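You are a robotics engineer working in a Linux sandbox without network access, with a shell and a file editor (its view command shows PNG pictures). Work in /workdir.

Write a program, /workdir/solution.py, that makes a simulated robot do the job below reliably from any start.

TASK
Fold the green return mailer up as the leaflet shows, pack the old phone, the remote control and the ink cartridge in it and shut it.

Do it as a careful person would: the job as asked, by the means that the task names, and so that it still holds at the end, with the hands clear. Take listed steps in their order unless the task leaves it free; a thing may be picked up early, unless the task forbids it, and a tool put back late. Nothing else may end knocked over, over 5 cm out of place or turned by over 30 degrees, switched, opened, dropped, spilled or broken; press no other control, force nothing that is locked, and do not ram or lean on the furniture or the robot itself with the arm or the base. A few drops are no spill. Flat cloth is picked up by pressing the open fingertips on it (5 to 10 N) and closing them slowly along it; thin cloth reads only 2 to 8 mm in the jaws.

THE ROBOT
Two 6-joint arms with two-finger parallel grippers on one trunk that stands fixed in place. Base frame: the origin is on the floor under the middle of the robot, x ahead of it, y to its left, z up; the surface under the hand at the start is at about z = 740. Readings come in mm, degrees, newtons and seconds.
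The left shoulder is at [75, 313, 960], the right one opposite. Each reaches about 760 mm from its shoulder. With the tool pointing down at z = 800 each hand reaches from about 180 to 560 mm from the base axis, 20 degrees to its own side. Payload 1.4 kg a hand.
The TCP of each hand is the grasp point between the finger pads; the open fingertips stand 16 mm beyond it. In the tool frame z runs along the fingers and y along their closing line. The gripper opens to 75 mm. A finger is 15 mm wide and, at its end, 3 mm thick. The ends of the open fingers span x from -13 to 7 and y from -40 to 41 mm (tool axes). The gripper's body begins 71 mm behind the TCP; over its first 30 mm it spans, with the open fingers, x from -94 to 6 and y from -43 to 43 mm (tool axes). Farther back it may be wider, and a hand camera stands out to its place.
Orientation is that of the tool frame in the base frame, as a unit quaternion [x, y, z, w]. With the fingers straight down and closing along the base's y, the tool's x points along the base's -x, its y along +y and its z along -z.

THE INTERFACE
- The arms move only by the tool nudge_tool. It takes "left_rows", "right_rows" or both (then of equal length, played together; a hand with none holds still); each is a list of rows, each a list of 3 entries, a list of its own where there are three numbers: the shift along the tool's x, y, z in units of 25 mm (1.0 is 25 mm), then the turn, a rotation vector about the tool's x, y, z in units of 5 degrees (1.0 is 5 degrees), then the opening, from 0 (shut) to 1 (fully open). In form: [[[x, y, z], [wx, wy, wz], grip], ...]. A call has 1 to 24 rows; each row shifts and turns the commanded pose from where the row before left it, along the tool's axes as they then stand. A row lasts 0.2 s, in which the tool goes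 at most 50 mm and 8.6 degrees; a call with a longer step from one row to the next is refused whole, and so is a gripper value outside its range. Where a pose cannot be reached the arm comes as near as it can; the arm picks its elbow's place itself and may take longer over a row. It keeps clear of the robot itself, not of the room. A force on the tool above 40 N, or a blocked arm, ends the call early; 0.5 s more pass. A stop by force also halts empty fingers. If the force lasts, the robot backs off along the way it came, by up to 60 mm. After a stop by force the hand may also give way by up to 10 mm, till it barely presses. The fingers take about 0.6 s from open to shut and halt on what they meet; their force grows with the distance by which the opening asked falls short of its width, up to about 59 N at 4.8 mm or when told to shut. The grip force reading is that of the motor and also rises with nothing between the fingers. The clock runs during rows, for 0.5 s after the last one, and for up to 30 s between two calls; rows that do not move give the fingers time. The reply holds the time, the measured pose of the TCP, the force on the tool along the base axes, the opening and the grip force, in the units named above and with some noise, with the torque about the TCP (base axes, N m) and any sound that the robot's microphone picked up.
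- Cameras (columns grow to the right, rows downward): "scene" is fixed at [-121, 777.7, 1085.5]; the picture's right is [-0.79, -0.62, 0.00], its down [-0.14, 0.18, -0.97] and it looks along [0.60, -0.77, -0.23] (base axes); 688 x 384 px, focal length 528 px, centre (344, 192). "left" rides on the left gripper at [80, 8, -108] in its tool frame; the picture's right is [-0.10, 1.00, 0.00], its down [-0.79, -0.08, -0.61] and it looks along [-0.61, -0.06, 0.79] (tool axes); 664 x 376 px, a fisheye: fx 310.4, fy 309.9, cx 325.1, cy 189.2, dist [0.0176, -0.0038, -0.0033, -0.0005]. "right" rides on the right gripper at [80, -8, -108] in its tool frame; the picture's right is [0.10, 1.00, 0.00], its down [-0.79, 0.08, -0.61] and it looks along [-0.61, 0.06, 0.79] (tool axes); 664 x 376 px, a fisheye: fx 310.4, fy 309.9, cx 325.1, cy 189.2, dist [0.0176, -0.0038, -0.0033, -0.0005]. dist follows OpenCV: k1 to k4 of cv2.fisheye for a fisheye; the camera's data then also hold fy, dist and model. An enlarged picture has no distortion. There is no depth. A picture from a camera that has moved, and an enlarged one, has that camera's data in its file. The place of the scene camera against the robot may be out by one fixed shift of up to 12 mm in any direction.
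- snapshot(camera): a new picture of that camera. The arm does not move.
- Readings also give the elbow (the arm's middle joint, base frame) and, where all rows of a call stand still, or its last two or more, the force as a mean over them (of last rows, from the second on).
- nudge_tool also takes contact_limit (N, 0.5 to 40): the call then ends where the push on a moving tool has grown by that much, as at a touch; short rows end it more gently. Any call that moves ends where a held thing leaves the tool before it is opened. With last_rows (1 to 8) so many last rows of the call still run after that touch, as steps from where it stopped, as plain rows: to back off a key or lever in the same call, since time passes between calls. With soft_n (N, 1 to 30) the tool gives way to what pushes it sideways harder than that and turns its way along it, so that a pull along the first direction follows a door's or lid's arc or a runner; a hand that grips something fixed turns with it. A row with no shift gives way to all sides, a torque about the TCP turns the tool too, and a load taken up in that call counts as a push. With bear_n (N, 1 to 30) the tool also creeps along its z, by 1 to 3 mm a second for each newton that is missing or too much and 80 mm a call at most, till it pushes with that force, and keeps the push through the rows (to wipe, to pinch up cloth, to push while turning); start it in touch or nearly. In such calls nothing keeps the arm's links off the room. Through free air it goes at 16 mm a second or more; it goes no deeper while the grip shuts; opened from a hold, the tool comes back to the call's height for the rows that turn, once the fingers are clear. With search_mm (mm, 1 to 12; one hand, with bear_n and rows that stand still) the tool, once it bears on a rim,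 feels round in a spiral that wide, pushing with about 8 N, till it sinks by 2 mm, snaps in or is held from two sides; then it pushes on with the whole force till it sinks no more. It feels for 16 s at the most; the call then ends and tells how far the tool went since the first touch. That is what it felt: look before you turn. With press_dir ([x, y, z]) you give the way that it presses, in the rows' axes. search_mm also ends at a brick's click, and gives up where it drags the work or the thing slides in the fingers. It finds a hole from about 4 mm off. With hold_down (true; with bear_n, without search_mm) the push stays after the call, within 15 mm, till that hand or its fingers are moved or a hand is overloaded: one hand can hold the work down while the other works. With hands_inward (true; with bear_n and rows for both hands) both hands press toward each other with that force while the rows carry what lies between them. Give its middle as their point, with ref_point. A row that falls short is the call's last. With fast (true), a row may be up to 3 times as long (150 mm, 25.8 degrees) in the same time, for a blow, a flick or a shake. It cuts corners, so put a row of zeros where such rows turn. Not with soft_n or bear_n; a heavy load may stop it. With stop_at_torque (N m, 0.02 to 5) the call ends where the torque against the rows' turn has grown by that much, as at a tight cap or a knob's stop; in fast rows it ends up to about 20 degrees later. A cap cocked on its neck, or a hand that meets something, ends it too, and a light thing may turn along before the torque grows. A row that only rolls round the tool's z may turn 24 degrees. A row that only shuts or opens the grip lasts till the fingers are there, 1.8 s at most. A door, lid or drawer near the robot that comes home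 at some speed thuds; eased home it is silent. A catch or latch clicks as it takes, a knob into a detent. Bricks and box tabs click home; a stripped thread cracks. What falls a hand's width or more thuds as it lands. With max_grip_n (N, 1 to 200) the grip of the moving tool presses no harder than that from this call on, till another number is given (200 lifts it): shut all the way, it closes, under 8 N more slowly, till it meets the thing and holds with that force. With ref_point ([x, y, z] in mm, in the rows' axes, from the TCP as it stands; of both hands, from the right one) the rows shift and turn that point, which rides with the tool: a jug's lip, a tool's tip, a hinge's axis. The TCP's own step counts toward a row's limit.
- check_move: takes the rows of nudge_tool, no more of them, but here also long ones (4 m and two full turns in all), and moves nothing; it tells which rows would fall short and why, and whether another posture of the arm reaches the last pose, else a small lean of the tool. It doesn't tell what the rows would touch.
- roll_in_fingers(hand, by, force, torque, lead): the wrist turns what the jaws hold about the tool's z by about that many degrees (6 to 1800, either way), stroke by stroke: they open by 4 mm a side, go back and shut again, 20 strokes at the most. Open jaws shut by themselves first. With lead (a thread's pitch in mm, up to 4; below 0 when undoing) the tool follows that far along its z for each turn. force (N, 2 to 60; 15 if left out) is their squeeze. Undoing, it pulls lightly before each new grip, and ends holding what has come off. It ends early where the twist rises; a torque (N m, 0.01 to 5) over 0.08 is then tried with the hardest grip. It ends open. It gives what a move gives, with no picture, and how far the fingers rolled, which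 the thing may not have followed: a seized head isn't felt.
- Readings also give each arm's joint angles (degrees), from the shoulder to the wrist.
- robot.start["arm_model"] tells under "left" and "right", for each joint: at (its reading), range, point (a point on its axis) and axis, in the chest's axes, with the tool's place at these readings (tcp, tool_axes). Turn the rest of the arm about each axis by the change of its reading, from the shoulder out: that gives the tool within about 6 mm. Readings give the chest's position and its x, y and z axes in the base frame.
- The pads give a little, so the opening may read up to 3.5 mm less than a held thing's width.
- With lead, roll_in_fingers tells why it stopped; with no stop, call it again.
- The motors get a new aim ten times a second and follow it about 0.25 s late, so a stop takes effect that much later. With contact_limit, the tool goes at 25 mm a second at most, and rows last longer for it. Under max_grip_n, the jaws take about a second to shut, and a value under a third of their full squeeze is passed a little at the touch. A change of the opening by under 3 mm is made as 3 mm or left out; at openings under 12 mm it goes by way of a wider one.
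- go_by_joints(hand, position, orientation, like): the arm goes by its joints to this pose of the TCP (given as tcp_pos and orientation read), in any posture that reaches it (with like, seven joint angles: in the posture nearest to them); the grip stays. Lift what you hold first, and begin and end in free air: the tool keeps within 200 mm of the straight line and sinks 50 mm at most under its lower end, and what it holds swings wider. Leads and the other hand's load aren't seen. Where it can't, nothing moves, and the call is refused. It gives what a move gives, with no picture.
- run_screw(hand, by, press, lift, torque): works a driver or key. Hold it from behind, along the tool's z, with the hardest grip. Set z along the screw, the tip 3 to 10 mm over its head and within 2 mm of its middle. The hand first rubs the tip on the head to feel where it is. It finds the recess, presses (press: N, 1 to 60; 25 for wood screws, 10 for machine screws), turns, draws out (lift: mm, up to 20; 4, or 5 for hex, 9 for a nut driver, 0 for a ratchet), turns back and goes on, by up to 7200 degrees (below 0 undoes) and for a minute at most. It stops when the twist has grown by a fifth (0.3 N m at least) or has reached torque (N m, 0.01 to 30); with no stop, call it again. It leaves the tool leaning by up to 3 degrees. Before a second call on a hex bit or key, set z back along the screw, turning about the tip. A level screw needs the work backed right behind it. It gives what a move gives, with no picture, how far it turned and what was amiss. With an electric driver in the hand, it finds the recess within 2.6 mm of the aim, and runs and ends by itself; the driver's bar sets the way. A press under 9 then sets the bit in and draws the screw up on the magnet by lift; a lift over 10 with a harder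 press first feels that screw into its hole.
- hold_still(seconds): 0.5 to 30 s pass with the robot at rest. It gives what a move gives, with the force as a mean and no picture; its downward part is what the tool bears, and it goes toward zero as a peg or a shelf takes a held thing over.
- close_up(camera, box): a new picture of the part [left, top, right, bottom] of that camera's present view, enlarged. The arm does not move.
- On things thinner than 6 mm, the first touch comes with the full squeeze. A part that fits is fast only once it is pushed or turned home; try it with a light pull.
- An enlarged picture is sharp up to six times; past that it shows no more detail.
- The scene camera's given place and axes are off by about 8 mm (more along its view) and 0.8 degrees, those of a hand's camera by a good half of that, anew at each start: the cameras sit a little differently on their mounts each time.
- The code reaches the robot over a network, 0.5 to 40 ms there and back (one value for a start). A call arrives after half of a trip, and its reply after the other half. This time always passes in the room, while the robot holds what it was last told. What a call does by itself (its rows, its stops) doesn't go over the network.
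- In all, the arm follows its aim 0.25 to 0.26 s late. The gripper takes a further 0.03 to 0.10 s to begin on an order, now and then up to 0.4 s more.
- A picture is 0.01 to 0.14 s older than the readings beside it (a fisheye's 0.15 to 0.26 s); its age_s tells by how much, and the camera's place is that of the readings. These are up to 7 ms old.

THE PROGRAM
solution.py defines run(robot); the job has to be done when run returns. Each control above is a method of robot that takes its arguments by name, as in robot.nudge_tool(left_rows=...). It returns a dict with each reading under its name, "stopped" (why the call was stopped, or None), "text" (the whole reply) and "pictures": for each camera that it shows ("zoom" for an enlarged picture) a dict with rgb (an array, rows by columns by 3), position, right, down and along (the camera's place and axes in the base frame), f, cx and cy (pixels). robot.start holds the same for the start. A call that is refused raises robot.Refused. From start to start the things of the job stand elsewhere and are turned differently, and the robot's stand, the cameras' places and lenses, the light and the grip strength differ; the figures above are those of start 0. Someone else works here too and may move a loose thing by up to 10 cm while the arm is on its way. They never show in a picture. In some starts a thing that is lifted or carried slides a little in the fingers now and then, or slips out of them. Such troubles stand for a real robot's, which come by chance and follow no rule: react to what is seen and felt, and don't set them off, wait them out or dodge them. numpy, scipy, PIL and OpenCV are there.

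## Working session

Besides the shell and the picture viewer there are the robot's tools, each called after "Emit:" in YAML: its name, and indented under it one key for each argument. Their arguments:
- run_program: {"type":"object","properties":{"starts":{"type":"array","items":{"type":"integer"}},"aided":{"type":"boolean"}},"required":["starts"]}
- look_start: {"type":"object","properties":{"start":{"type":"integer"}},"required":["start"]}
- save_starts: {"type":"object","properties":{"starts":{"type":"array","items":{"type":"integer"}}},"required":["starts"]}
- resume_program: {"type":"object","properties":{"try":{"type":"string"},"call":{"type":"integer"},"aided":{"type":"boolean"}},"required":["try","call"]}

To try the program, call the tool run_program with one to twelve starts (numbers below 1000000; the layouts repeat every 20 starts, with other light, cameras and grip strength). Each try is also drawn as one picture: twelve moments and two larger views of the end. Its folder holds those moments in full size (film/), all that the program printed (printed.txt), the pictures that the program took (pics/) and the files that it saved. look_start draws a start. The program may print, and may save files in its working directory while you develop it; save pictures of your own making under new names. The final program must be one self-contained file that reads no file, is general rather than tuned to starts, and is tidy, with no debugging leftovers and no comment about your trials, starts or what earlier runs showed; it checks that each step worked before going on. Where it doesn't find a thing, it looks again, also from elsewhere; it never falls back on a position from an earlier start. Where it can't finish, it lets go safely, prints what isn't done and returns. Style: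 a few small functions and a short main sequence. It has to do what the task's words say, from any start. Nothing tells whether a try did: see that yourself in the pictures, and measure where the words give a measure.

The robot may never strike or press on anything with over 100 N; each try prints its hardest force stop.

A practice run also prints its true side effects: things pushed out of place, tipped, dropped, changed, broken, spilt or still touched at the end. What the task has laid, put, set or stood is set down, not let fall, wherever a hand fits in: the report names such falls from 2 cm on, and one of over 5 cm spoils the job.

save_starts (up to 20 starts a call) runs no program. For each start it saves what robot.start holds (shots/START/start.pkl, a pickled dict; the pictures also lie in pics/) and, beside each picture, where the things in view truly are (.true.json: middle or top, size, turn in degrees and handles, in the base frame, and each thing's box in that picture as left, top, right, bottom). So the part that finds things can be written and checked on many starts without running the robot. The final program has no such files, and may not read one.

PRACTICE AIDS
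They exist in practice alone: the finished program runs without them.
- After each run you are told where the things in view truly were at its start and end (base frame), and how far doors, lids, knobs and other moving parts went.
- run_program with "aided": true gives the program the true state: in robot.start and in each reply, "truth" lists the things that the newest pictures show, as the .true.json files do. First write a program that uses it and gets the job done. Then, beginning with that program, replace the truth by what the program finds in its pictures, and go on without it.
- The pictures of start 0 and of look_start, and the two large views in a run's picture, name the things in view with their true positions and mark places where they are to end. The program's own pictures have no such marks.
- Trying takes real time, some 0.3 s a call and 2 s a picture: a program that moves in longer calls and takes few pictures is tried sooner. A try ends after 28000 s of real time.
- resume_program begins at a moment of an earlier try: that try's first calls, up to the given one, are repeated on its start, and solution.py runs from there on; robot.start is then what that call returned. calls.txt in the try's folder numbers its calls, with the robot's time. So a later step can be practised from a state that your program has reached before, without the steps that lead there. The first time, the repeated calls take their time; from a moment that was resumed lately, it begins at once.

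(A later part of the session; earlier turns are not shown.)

```bash
cd /workdir && wc -l *.py && cat things.py
```

```text
   291 arm.py
     5 build.py
    20 cal1.py
    41 cal2.py
    15 cal3.py
   119 card.py
   137 dev.py
    41 dry.py
     6 ed.py
    12 ev.py
    12 exp.py
     6 exp_full.py
   158 eye.py
    54 fitcol.py
   186 fold.py
    97 geo.py
    17 job.py
    17 lat.py
     8 lay.py
    59 lib.py
   137 lid.py
   117 lid_old.py
    14 mont.py
   142 moves.py
    14 offl.py
    13 pr.py
    14 rch.py
    25 rect.py
    14 rect2.py
  1786 solution.py
    86 spot.py
    83 spot_old.py
    16 t.py
     4 t1.py
     6 t10.py
    20 t11.py
    17 t12.py
    17 t13.py
    29 t14.py
     2 t15.py
    10 t16.py
     8 t2.py
    16 t3.py
    17 t4.py
    15 t5.py
    16 t6.py
    13 t7.py
    25 t8.py
    11 t9.py
   131 table.py
   145 things.py
   187 things_old.py
   134 tray.py
    68 vis.py
    16 viz.py
  4669 total
from spot import *
# ------------------------------------------------------------------ packing

SEARCH_VIEWS = [(290, 230, 950, 0, 0), (340, 220, 940, 25, 0), (290, 230, 980, 0, 40), (340, 250, 980, 35, 20),
                (330, 210, 990, 25, -30), (330, 115, 990, 0, 0)]


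def search_table(rig, things):
    """Look from ever more places till the things are found, and give their poses."""
    spots = {}
    for x, v, z, lean, yaw in SEARCH_VIEWS:
        rig.move(speed=40, **{name: tool((x, rig.box[1, 3] + s * v, z), lean, 180, s * yaw) for name, s in SIDE.items()})
        rig.hold(1)
        pictures = [rig.look(name) for name in HANDS]
        for thing in things:
            if thing not in spots and (spot := find(rig, pictures, thing)) is not None:
                spots[thing] = spot
        if len(spots) == len(things):
            break
    park(rig, *HANDS)
    return spots


def hover(rig, name, thing, spot, grasp):
    """Come over a thing with the open hand and look again, till it lies where it is expected."""
    for _ in range(4):
        pose = grasp(spot)
        approach(rig, 1, **{name: frame(p=30 * unit(pose[:3, 0] * (1, 1, 0)) + 70 * Z) @ pose})
        rig.hold(2)
        expected, spot = spot, find(rig, [rig.look(name)], thing, spot)
        check(spot is not None, "the %s is not where it was seen" % thing)
        if np.linalg.norm(gap(expected, spot)[:2]) < 25:
            return spot
    raise Failed("the %s does not lie still" % thing)


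def tow(rig, name, thing, spot, goal):
    """Draw a thing over the table by a fingertip on its top."""
    arm = rig[name]

    def easy(pose):
        q, miss = arm.solve(pose, arm.aim)
        return miss < 0.5 and q[2] > 38

    def on_top(spot):
        top, out = spot[:3, 3] + THICK * Z, np.degrees(np.arctan2(*(spot[:2, 3] - arm.points[0, :2])[::-1]))
        if top[0] < 330:
            return standing(top, yaw=-SIDE[name] * 80)
        poses = [standing(top, lean, out + 180, out) for lean in range(10, 51, 5)]
        return next((p for p in poses if easy(p) and easy(raised(p, 70))), poses[-1])

    spot = hover(rig, name, thing, spot, on_top)
    rig.move(speed=10, grips={name: 0}, **{name: raised(on_top(spot), 50)})
    force = np.interp(spot[0, 3], (600, 740), (4, 5.5))
    set_down(rig, force, **{name: on_top(spot)})
    rig.move(speed=10, pushes={name: -force * Z + 2 * unit(goal - spot[:3, 3])}, **{name: standing(goal + (THICK - 0.5) * Z)})
    rig.hold(1)
    lift(rig, 60, name)
    return planar(*goal[:2], heading(spot))


def pick(rig, name, thing, spot):
    """Take a thing by its long sides and lift it a little."""
    arm = rig[name]

    def grasp(spot):
        yaw = SIDE[name] * ((SIDE[name] * heading(spot) + 125) % 180 - 125)
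        return tool(spot[:3, 3] + 3 * Z, yaw=yaw)

    spot = hover(rig, name, thing, spot, lambda spot: tool(spot[:3, 3] + 3 * Z))
    rig.move(speed=25, **{name: [raised(grasp(spot), 60), raised(grasp(spot), 30)]})
    rig.settle(name, within=2, tries=2)
    rig.move(speed=8, **{name: grasp(spot)})
    rig.squeeze(name, 35)
    rig.move(speed=10, **{name: raised(grasp(spot), 20)})
    check(30 < arm.width < 54, "the %s is not in the fingers" % thing)


def lay_in(rig, name, level):
    """Carry the held thing over the side wall and set it down on those that lie in the tray."""
    s, arm, width = SIDE[name], rig[name], rig[name].width
    lean, v = 17 - 2 * level, -8

    def at(u, v, z):
        return rig.box @ tool((u, v, z), lean, 180, -s * 90)

    z = CARD + THICK * level + 3 + width / 2 * np.sin(np.radians(lean))
    for way in (at(-20, s * 235, 25), [at(-12, s * 180, 100), at(8, v, 100)]):
        rig.move(speed=20, **{name: way})
        check(abs(arm.width - width) < 5, "the thing slipped out")
    rig.settle(name, within=2, tries=2)
    rig.move(speed=8, **{name: at(16, v, z + 10)})
    rig.settle(name, within=1.5, tries=2)
    rig.move(speed=3, **{name: at(16, v, z - 1)})
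    rig.hold(3, **{name: (width + 9) / 75})
    rig.move(speed=12, **{name: [at(16, v, z + 20), at(4, v, 110)]})
    rig.move(speed=30, **{name: at(-10, s * 200, 130)})


def put_back(rig, name, beside):
    """Set a thing that is still in the fingers down on the table."""
    arm = rig[name]
    if arm.grip == 0 and arm.width > 30:
        rig.move(speed=15, **{name: [aloft(arm.goal), tool(beside + 150 * Z), tool(beside + 8 * Z)]})


def fetch(rig, thing, spot, level):
    """Make room for the arm, draw the thing up beside the tray and put it in."""
    name = HANDS[int(spot[1, 3] < rig.box[1, 3])]
    s, shoulder = SIDE[name], rig[name].points[0]
    passing = np.interp(420, (shoulder[0], spot[0, 3]), (shoulder[1], spot[1, 3]))
    limit = max(min(s * passing - 225, rig.edge - 305 if s > 0 else np.inf), -100)
    if s * rig.box[1, 3] > limit + 12:
        place_tray(rig, 350, s * limit)
    beside = np.array([320, rig.box[1, 3] + s * 245, TABLE])
    if np.linalg.norm(spot[:3, 3] - beside) > 30:
        spot = tow(rig, name, thing, spot, beside)
    pick(rig, name, thing, spot)
    try:
        lay_in(rig, name, level)
    finally:
        put_back(rig, name, beside)


def pack(rig):
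    """Put the things in one by one, looking for them anew each time; one that slipped may lie in the tray already."""
    missing = list(LOOKS)
    for _ in range(12):
        spots = search_table(rig, missing)
        for thing in list(spots):
            if np.all(np.abs(apply(inv(rig.box), spots[thing][:3, 3])[:2]) < (75, 100)):
                missing.remove(thing)
                del spots[thing]
        if spots:
            thing = min(spots, key=lambda thing: (spots[thing][1, 3] > rig.box[1, 3], spots[thing][0, 3]))
            try:
                fetch(rig, thing, spots[thing], len(LOOKS) - len(missing))
                missing.remove(thing)
            except (Failed, rig.robot.Refused) as trouble:
                print("packing the %s: %s" % (thing, trouble))
                back_off(rig, *HANDS)
        track(rig)
        if not missing:
            return
    raise Failed("packing the " + " and the ".join(missing))
```

```bash
cd /workdir && cat arm.py moves.py job.py; cat exp.py; cat exp_full.py; cat b.sh f.sh
```

```text
from geo import *
# -------------------------------------------------------------------- arms

JOINTS = [0, 1, 3, 4, 5, 6]
FRICTION = np.array([0.37, 0.3, 0.83, 0.6, 0.65, 0.6])  # degrees that an unloaded joint trails its aim
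LOAD_FRICTION = np.array([0, 0.72, 0, 1.2, 0, 0])
STIFFNESS = np.array([80, 80, 80, 10, 10, 10]) * 1000 * np.radians(1) ** 2  # N mm for a degree of lag and of turn
TIP = 16.0


class Arm:
    """Kinematics of one arm, with the errors of its joints and of its camera's mount."""

    def __init__(self, start, name):
        model, chest = start["arm_model"][name], np.array(start["chest position"])
        self.name = name
        self.home = np.array(model["at"])[JOINTS]
        self.range = np.array(model["range"])[JOINTS]
        self.points = np.array(model["point"])[JOINTS] + chest
        self.axes = np.array([unit(model["axis"][j]) for j in JOINTS])
        self.cross = [np.cross(np.eye(3), a) for a in self.axes]
        self.tool = frame(square(model["tool_axes"]), model["tcp"] + chest)
        self.q = self.home
        self.read(start)
        self.given_mount = inv(self.fk(self.q)) @ camera_pose(start["pictures"][name])
        self.set_errors(np.zeros(18))
        self.grip, self.pusher, self.trim, self.clear = 1.0, TIP * Z, np.eye(4), None
        self.relax()
        self.command = self.sent = self.fk(self.q)

    def set_errors(self, errors):
        self.errors = errors
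        self.offset, self.shift, self.sag = errors[:6], errors[6:9], errors[9:12]
        self.mount = frame(twist(errors[12:])[:3, :3] @ self.given_mount[:3, :3],
                           self.given_mount[:3, 3] + errors[12:15])

    def read(self, reply):
        pose = frame(Rotation.from_quat(reply[self.name + "_orientation"]).as_matrix(),
                     reply[self.name + "_tcp_pos"])
        self.q = self.ik(pose, np.array(reply[self.name + "_joint angles"])[JOINTS], -5)[0]
        self.width = reply[self.name + "_gripper_width"]
        self.force = np.array(reply[self.name + "_ft_force"])

    def relax(self):
        """Aim at the present posture, without any push."""
        self.aim, self.lead, self.push = self.q, np.zeros(6), np.zeros(3)

    def chain(self, q):
        R, p, points, axes = np.eye(3), np.zeros(3), [], []
        for point, axis, K, t in zip(self.points, self.axes, self.cross, np.radians(q - self.home)):
            points.append(R @ point + p)
            axes.append(R @ axis)
            R = R @ (np.eye(3) + np.sin(t) * K + (1 - np.cos(t)) * K @ K)
            p = points[-1] - R @ point
        return frame(R, p) @ self.tool, np.array(points), np.array(axes)

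    def fk(self, q):
        return self.chain(q)[0]

    def jacobian(self, q):
        T, points, axes = self.chain(q)
        return T, np.vstack([np.radians(np.cross(axes, T[:3, 3] - points).T), axes.T])

    def ik(self, pose, q, margin=0.0):
        weight = np.array([1, 1, 1, 3, 3, 3.0])
        for _ in range(40):
            T, J = self.jacobian(q)
            miss, J = gap(T, pose) * weight, J * weight[:, None]
            if np.linalg.norm(miss) < 0.03:
                break
            step = np.linalg.solve(J.T @ J + 0.02 * np.eye(6), J.T @ miss)
            q = np.clip(q + step * min(1, 20 / np.abs(step).max()),
                        self.range[:, 0] + margin, self.range[:, 1] - margin)
        return q, np.linalg.norm(miss)

    def load(self, q):
        """Each joint's lever on the hand's weight, in units of 300 mm."""
        T, points, axes = self.chain(q)
        return (np.cross(apply(T, (-38, 0, -110)) - points, -Z / 300) * axes).sum(1)

    def friction(self, q):
        return FRICTION + LOAD_FRICTION * np.abs(self.load(q))

    def bend(self, q):
        """True joint angles less the read ones."""
        return self.offset + np.r_[0, self.sag, 0, 0] * self.load(q)

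    def true(self, q):
        return frame(p=self.shift) @ self.fk(q + self.bend(q))

    def solve(self, pose, q):
        """Joint readings at which the tool truly stands at the pose, and by how much it misses."""
        miss = 0
        for _ in range(2):
            bend = self.bend(q)
            q, miss = self.ik(frame(p=-self.shift) @ pose, q + bend, -4)
            q = q - bend
        kept = np.clip(q, self.range[:, 0] + 2.5, self.range[:, 1] - 2.5)
        return kept, miss + 4 * np.abs(kept - q).sum()

    @property
    def pose(self):
        return self.true(self.q)

    @property
    def goal(self):
        return self.true(self.aim)

    def order(self, aim, lead, grip):
        """The next pose to command on the way to the given joint aim, with the opening."""
        T, J = self.jacobian(aim)
        effort = np.r_[self.push, np.radians(np.cross(T[:3, :3] @ self.pusher, self.push))] @ J
        target = self.fk(aim + lead + effort / STIFFNESS)
        step = gap(self.command, target)
        part = min(1, 44 / (np.linalg.norm(step[:3]) + 1e-9), 8.3 / (np.linalg.norm(step[3:]) + 1e-9))
        self.command = blend(self.command, target, part)
        self.aim, self.lead, self.grip, self.arrived = aim, lead, grip, part == 1
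        return self.command.copy(), float(grip)

    def rows(self, orders):
        """Orders as rows of the robot's tools."""
        steps = [gap(np.eye(4), inv(a) @ b) for a, (b, _) in zip([self.sent] + [pose for pose, _ in orders], orders)]
        return [[(d[:3] / 25).tolist(), (d[3:] / 5).tolist(), grip] for d, (_, grip) in zip(steps, orders)]

    def lead_for(self, aim):
        """The lead that overcomes each joint's friction on the way to the aim."""
        friction = self.friction(aim)
        return np.clip(self.lead + 8 * (aim - self.aim), -friction, friction)


def camera_pose(picture):
    return frame(square([picture["right"], picture["down"], picture["along"]]), picture["position"])


def steps(start, poses, speed):
    """Poses at most `speed` mm apart along a path through the given ones."""
    path = []
    for pose in poses:
        d = gap(start, pose)
        n = int(np.ceil(max(np.linalg.norm(d[:3]) / speed, np.linalg.norm(d[3:]) / min(7, speed / 2), 1e-6)))
        path += [blend(start, pose, (i + 1) / n) for i in range(n)]
        start = pose
    return path


class Rig:
    """The robot: moves in true poses, and keeps what is known of the mailer."""

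    def __init__(self, robot):
        self.robot = robot
        self.arms = {name: Arm(robot.start, name) for name in HANDS}
        self.heard = []
        self.box, self.angle, self.latched, self.creased = planar(340, 0, 0), {}, set(), set()
        self.place = self.edge = None

    def __getitem__(self, name):
        return self.arms[name]

    def rehearse(self, orders):
        """Shift orders that come too near the trunk away from it, and tell what still falls short."""
        if not any(np.abs(row[:2]).max() > 0.001 for name in orders for row in self[name].rows(orders[name])):
            return None
        for _ in range(9):
            rows = {name + "_rows": self[name].rows([(frame(p=-4 * X) @ pose, grip) for pose, grip in orders[name]])
                    for name in orders}
            short = re.findall(r"(left|right) hand would fall short: row ([\d, ]+) \((.*)", self.robot.check_move(**rows)["text"])
            if not any("robot's body" in why for _, _, why in short):
                break
            for name, numbers, why in short:
                for number in re.findall(r"\d+", numbers):
                    orders[name][int(number) - 1][0][0, 3] += 3
        return short

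    def send(self, orders, **options):
        """Carry out orders; if a change in the grip ends them early, tell at which."""
        for first in range(0, len(next(iter(orders.values()))), 24):
            part = {name: poses[first:first + 24] for name, poses in orders.items()}
            trouble = self.rehearse(part)
            if not trouble:
                self.reply = self.robot.nudge_tool(**{name + "_rows": self[name].rows(part[name]) for name in part}, **options)
                self.heard += [str(self.reply[key]) for key in self.reply if "sound" in key or "hear" in key]
                trouble = self.reply["stopped"] or [self.reply[key] for key in self.reply if "out of reach" in key]
                for name, arm in self.arms.items():
                    arm.read(self.reply)
                    arm.sent = arm.fk(arm.q) if trouble else part[name][-1][0] if name in part else arm.sent
            if trouble:
                for arm in self.arms.values():
                    arm.command = arm.sent
                if "held thing left" in trouble:
                    return first + int(re.search(r"row (\d+)", self.reply["text"])[1]) - 1
                for name in orders:
                    self[name].relax()
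                raise Failed("a move was cut short: %s" % (trouble,))

    def play(self, paths, grips, pushes):
        """Play paths of equal length, one pose to a row, while the pushes change evenly to the given ones."""
        plans, rows, stages = {name: [] for name in paths}, {name: [] for name in paths}, []
        pushes = {name: pushes.get(name, self[name].push) for name in paths}
        for name, path in paths.items():
            q = self[name].aim
            for pose in path:
                q, miss = self[name].solve(pose, q)
                if miss > 8:
                    raise Failed("the %s hand cannot reach %s" % (name, pose[:3, 3].round()))
                plans[name].append(q)
        for done, aims in enumerate(zip(*plans.values())):
            for name, push in pushes.items():
                self[name].push = self[name].push + (push - self[name].push) / (len(plans[name]) - done)
            leads = [self[name].lead_for(aim) for name, aim in zip(plans, aims)]
            while not stages or stages[-1] < done or not all(self[name].arrived for name in plans):
                stages.append(done)
                for name, aim, lead in zip(plans, aims, leads):
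                    rows[name].append(self[name].order(aim, lead, grips.get(name, self[name].grip)))
        at = self.send(rows)
        if at is not None:
            for name, plan in plans.items():
                self[name].aim = plan[stages[at]]
            self.hold(1)
            self.play({name: path[stages[at]:] for name, path in paths.items()}, grips, pushes)

    def move(self, speed=25, grips={}, pushes={}, **ways):
        """Move one hand or both, each to a pose or through a list of poses; both arrive together."""
        paths = {name: steps(self[name].goal, way if isinstance(way, list) else [way], speed)
                 for name, way in ways.items()}
        count = max(map(len, paths.values()))
        for name, path in paths.items():
            path = [self[name].goal] + path
            at = np.arange(1, count + 1) * (len(path) - 1) / count
            paths[name] = [blend(path[min(int(t), len(path) - 2)], path[min(int(t), len(path) - 2) + 1],
                                 t - min(int(t), len(path) - 2)) for t in at]
        self.play(paths, grips, pushes)

    def bear(self, **pushes):
        """Change the forces with which hands push, where they are."""
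        self.move(pushes=pushes, **{name: [self[name].goal] * 3 for name in pushes})

    def hold(self, count=1, **grips):
        """Stand still for some rows, with new openings if any are given."""
        if self.send({name: [arm.order(arm.aim, arm.lead, grips.get(name, arm.grip)) for _ in range(count)]
                      for name, arm in self.arms.items()}) is not None:
            self.hold(count)

    def squeeze(self, name, force, grip=0):
        """Shut the fingers on what lies between them with that force."""
        arm = self[name]
        self.send({name: [arm.order(arm.aim, arm.lead, grip) for _ in range(4)]}, max_grip_n=force)

    def settle(self, *names, within=0.8, tries=5):
        """In free air: work each joint up to its aim."""
        before = {name: np.inf for name in names}
        self.hold(1)
        for _ in range(tries):
            rows = {}
            for name in names:
                arm = self[name]
                off = gap(arm.pose, arm.goal)
                if np.linalg.norm(off[:3]) > within or np.linalg.norm(off[3:]) > within:
                    miss, friction = arm.aim - arm.q, arm.friction(arm.q)
                    stuck = np.abs(arm.q - before[name]) < 0.02
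                    lead = np.where(miss * arm.lead > 0, arm.lead + miss + 0.15 * stuck * friction * np.sign(miss),
                                    0.85 * friction * np.sign(miss))
                    lead = np.clip(np.where(np.abs(miss) > 0.06 + 0.1 * (np.arange(6) > 2), lead, arm.lead), -3, 3)
                    rows[name], before[name] = [arm.order(arm.aim, lead, arm.grip) for _ in range(3)], arm.q
            if not rows:
                return
            self.send(rows)

    def anchor(self, name):
        """In free air: command the aim outright, since stops and opening a grip shift the commanded pose."""
        arm = self[name]
        pose = arm.fk(arm.aim)
        arm.read(self.robot.go_by_joints(hand=name, position=pose[:3, 3].tolist(), like=np.insert(arm.aim, 2, 0).tolist(),
                                         orientation=Rotation.from_matrix(pose[:3, :3]).as_quat().tolist()))
        arm.command, arm.sent, arm.lead, arm.push = pose, pose, np.zeros(6), np.zeros(3)

    def look(self, name):
        """A picture of a hand's camera at rest, with the joint readings that belong to it."""
        arm = self[name]
        for _ in range(4):
            picture = self.robot.snapshot(camera=name)["pictures"][name]
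            picture["hand"], picture["q"] = name, arm.ik(camera_pose(picture) @ inv(arm.given_mount), arm.q, -5)[0]
            if np.all(np.abs(gap(arm.pose, arm.true(picture["q"]))) < (2.5, 2.5, 2.5, 0.6, 0.6, 0.6)):
                break
            self.hold(2)
        picture["into"], picture["clear"] = arm.trim @ inv(self.camera(picture)), arm.clear
        return picture

    def camera(self, picture):
        arm = self[picture["hand"]]
        return arm.true(picture["q"]) @ arm.mount

from card import *
# --------------------------------------------------------------- basic moves


def other(name):
    return HANDS[name == "left"]


def tool(p, lean=0, toward=0, yaw=0, at=(0, 0, TIP)):
    """The hand with its point `at` on p, turned by yaw and leaning toward the heading `toward`."""
    R = rot(rot(Z, toward) @ Y, lean) @ rot(Z, yaw) @ DOWN
    return frame(R, np.array(p, float) - R @ np.array(at, float))


def standing(p, lean=0, toward=0, yaw=0):
    """The shut hand with the lowest corner of its fingertips at the height of p."""
    pose = tool(p, lean, toward, yaw)
    lowest = apply(pose, [(x, y, TIP) for x in (-5, 6) for y in (-2.5, 2.5)])[:, 2].min()
    return frame(p=(p[2] - lowest) * Z) @ pose


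def raised(pose, height):
    return frame(p=height * Z) @ pose


def aloft(pose):
    return raised(pose, max(0, TABLE + 150 - pose[2, 3]))


def approach(rig, grip, **poses):
    """Come to the poses from above."""
    rig.move(speed=40, grips={name: grip for name in poses},
             **{name: [aloft(blend(rig[name].goal, pose, 0.85)), pose] for name, pose in poses.items()})


def press(rig, force, **poses):
    approach(rig, 0, **{name: raised(p, 40) for name, p in poses.items()})
    set_down(rig, force, **poses)


def set_down(rig, force, **poses):
    """Set shut fingertips down from above and keep them bearing down."""
    rig.move(speed=12, **{name: raised(p, 6) for name, p in poses.items()})
    rig.settle(*poses, within=1.5, tries=2)
    rig.move(speed=4, **{name: raised(p, -0.5) for name, p in poses.items()})
    for share in (min(3, force), force):
        rig.bear(**{name: -share * Z for name in poses})


def lift(rig, height, *names):
    """Stop bearing down and rise."""
    for name in names:
        rig[name].push, rig[name].pusher = 0 * Z, TIP * Z
    rig.move(speed=15, **{name: raised(rig[name].goal, height) for name in names})


def pinch(rig, name, grasp, opening=0.5, force=200):
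    """Come along the fingers' length and take card between them."""
    approach(rig, opening, **{name: grasp @ frame(p=-60 * Z)})
    rig.settle(name, within=2, tries=2)
    rig.move(speed=12, **{name: grasp})
    rig.squeeze(name, force)
    check(rig[name].width > 1.2, "the fingers found no card")


def let_go(rig, name, back=85, wider=18):
    """Open a pinch, draw the fingers back along their length, but hardly toward the trunk, and park."""
    arm = rig[name]
    arm.relax()
    rig.hold(2)
    rig.hold(3, **{name: max(arm.grip, min(1, (arm.width + wider) / 75))})
    arm.relax()
    arm.pusher, away = TIP * Z, -arm.goal[:3, 2]
    away[0] = max(away[0], np.interp(arm.goal[0, 3], (330, 400), (0, -0.6)))
    rig.move(speed=20, **{name: frame(p=back * unit(away)) @ arm.goal})
    park(rig, name)


def lookout(rig, name):
    s = SIDE[name]
    return tool((320, np.clip(rig.box[1, 3], -120, 40) + s * 250, TABLE + 220), 20, s * 100, -s * 80)


def park(rig, *names):
    """Go up and aside, to where the hands' cameras see the mailer."""
    names = [name for name in names if np.abs(gap(rig[name].goal, lookout(rig, name))).max() > 25]
    for name in names:
        rig[name].push, rig[name].pusher = 0 * Z, TIP * Z
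    try:
        if names:
            rig.move(speed=40, **{name: aloft(rig[name].goal) for name in names})
            rig.move(speed=40, grips={name: 1 for name in names}, **{name: lookout(rig, name) for name in names})
    except Failed:
        for name in names:
            rig[name].aim = rig[name].solve(lookout(rig, name), rig[name].home)[0]
    for name in names:
        rig.anchor(name)


def track(rig, hands=HANDS, worked=()):
    """Look where the mailer is and how far its panels are folded."""
    park(rig, *hands)
    angles, fits = {**{part: 0 for part in worked}, **rig.angle}, []
    for turn, anywhere in itertools.product((0, 25, -25), (False, True)):
        if not anywhere:
            if turn:
                rig.move(speed=40, **{name: raised(lookout(rig, name), 30) @ frame(rot(Z, turn)) for name in hands})
                rig.hold(2)
            pictures = [rig.look(name) for name in hands]
        fits.append(fit_mailer(pictures, rig.box, angles, worked, anywhere))
        if fits[-1][2] > 0.88:
            break
    box, angle, quality = max(fits, key=lambda fit: fit[2])
    check(quality > 0.78, "the mailer is not to be seen as it should be")
    rig.box, rig.angle = box, angle


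def attempt(rig, what, done, step, *args, hands=HANDS, worked=()):
    """Repeat a step till it has worked, with a look at the mailer after each go."""
    for _ in range(4):
        if done():
            return
        try:
            step(rig, *args)
        except (Failed, rig.robot.Refused) as trouble:
            print("%s: %s" % (what, trouble))
            back_off(rig, *sorted(hands, key=lambda name: name not in what))
        track(rig, hands, worked)
    check(done(), what)


def back_off(rig, *names):
    """After a mishap: let go of everything and draw back, hand by hand, since one may be in the other's way."""
    for name in names * 3:
        arm = rig[name]
        try:
            if np.abs(gap(arm.pose, lookout(rig, name))).max() > 25:
                let_go(rig, name, 70 * (arm.pose[2, 3] < TABLE + 230), 75)
        except (Failed, rig.robot.Refused):
            with contextlib.suppress(rig.robot.Refused):
                arm.aim = arm.solve(frame(p=(15, 0, 20)) @ arm.pose, arm.q)[0]
                rig.anchor(name)
from lid import *
# ------------------------------------------------------------------ the job

STAGES = {"laying out the blank": lay_out, "creasing its flaps": crease_flaps, "building the tray": build_tray,
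          "packing the three things": pack, "shutting the mailer": close}


def run(robot):
    rig, to_do = Rig(robot), list(STAGES)
    try:
        while to_do:
            STAGES[to_do[0]](rig)
            to_do.pop(0)
        print("The mailer is folded, packed and shut.")
    except (Failed, robot.Refused) as trouble:
        back_off(rig, *HANDS)
        print("Stopped at: %s. Not done: %s." % (trouble, ", ".join(to_do)))
def trial(rig):
    name='left';arm=rig[name]
    top=np.array([617,179,756.]);out=-12
    for lean,F in ((52,4),(47,4),(42,4),(36,4),(30,4),(52,4),(47,2.5),(42,2.5)):
        P=standing(top,lean,out+180,out)
        try:
            approach(rig,0,left=raised(P,40));rig.hold(2)
            set_down(rig,F,left=P);rig.hold(2);rig.look(name);a=rig.truth['cont'];q=arm.q[2].round();p0=arm.pose[0,3]
            rig.move(speed=5,pushes={name:-F*Z-2*X},left=frame(p=-8*X)@raised(P,-0.5));rig.hold(2);rig.look(name)
            b=rig.truth['cont'];brief(lean,F,q,'%.0f'%(arm.pose[0,3]-p0),I(a),I(b));top[:2]+=np.subtract(b,a)[:2]
            lift(rig,40,name)
        except Failed as e: brief(lean,e);arm.relax();lift(rig,40,name)
def trial(rig):
    if not rig.angle: lay_out(rig)
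    if len(rig.latched)<2:
        crease_flaps(rig);build_tray(rig)
    if 'left wing' not in rig.angle: pack(rig)
    close(rig)
#!/bin/bash
cd /workdir && python3 build.py geo.py arm.py eye.py card.py moves.py table.py fold.py tray.py spot.py things.py lid.py dev.py exp.py && python3 -c "import ast;ast.parse(open('solution.py').read())"
#!/bin/bash
cd /workdir && python3 build.py geo.py arm.py eye.py card.py moves.py table.py fold.py tray.py spot.py things.py lid.py job.py && python3 -c "import ast;ast.parse(open('solution.py').read())"
```

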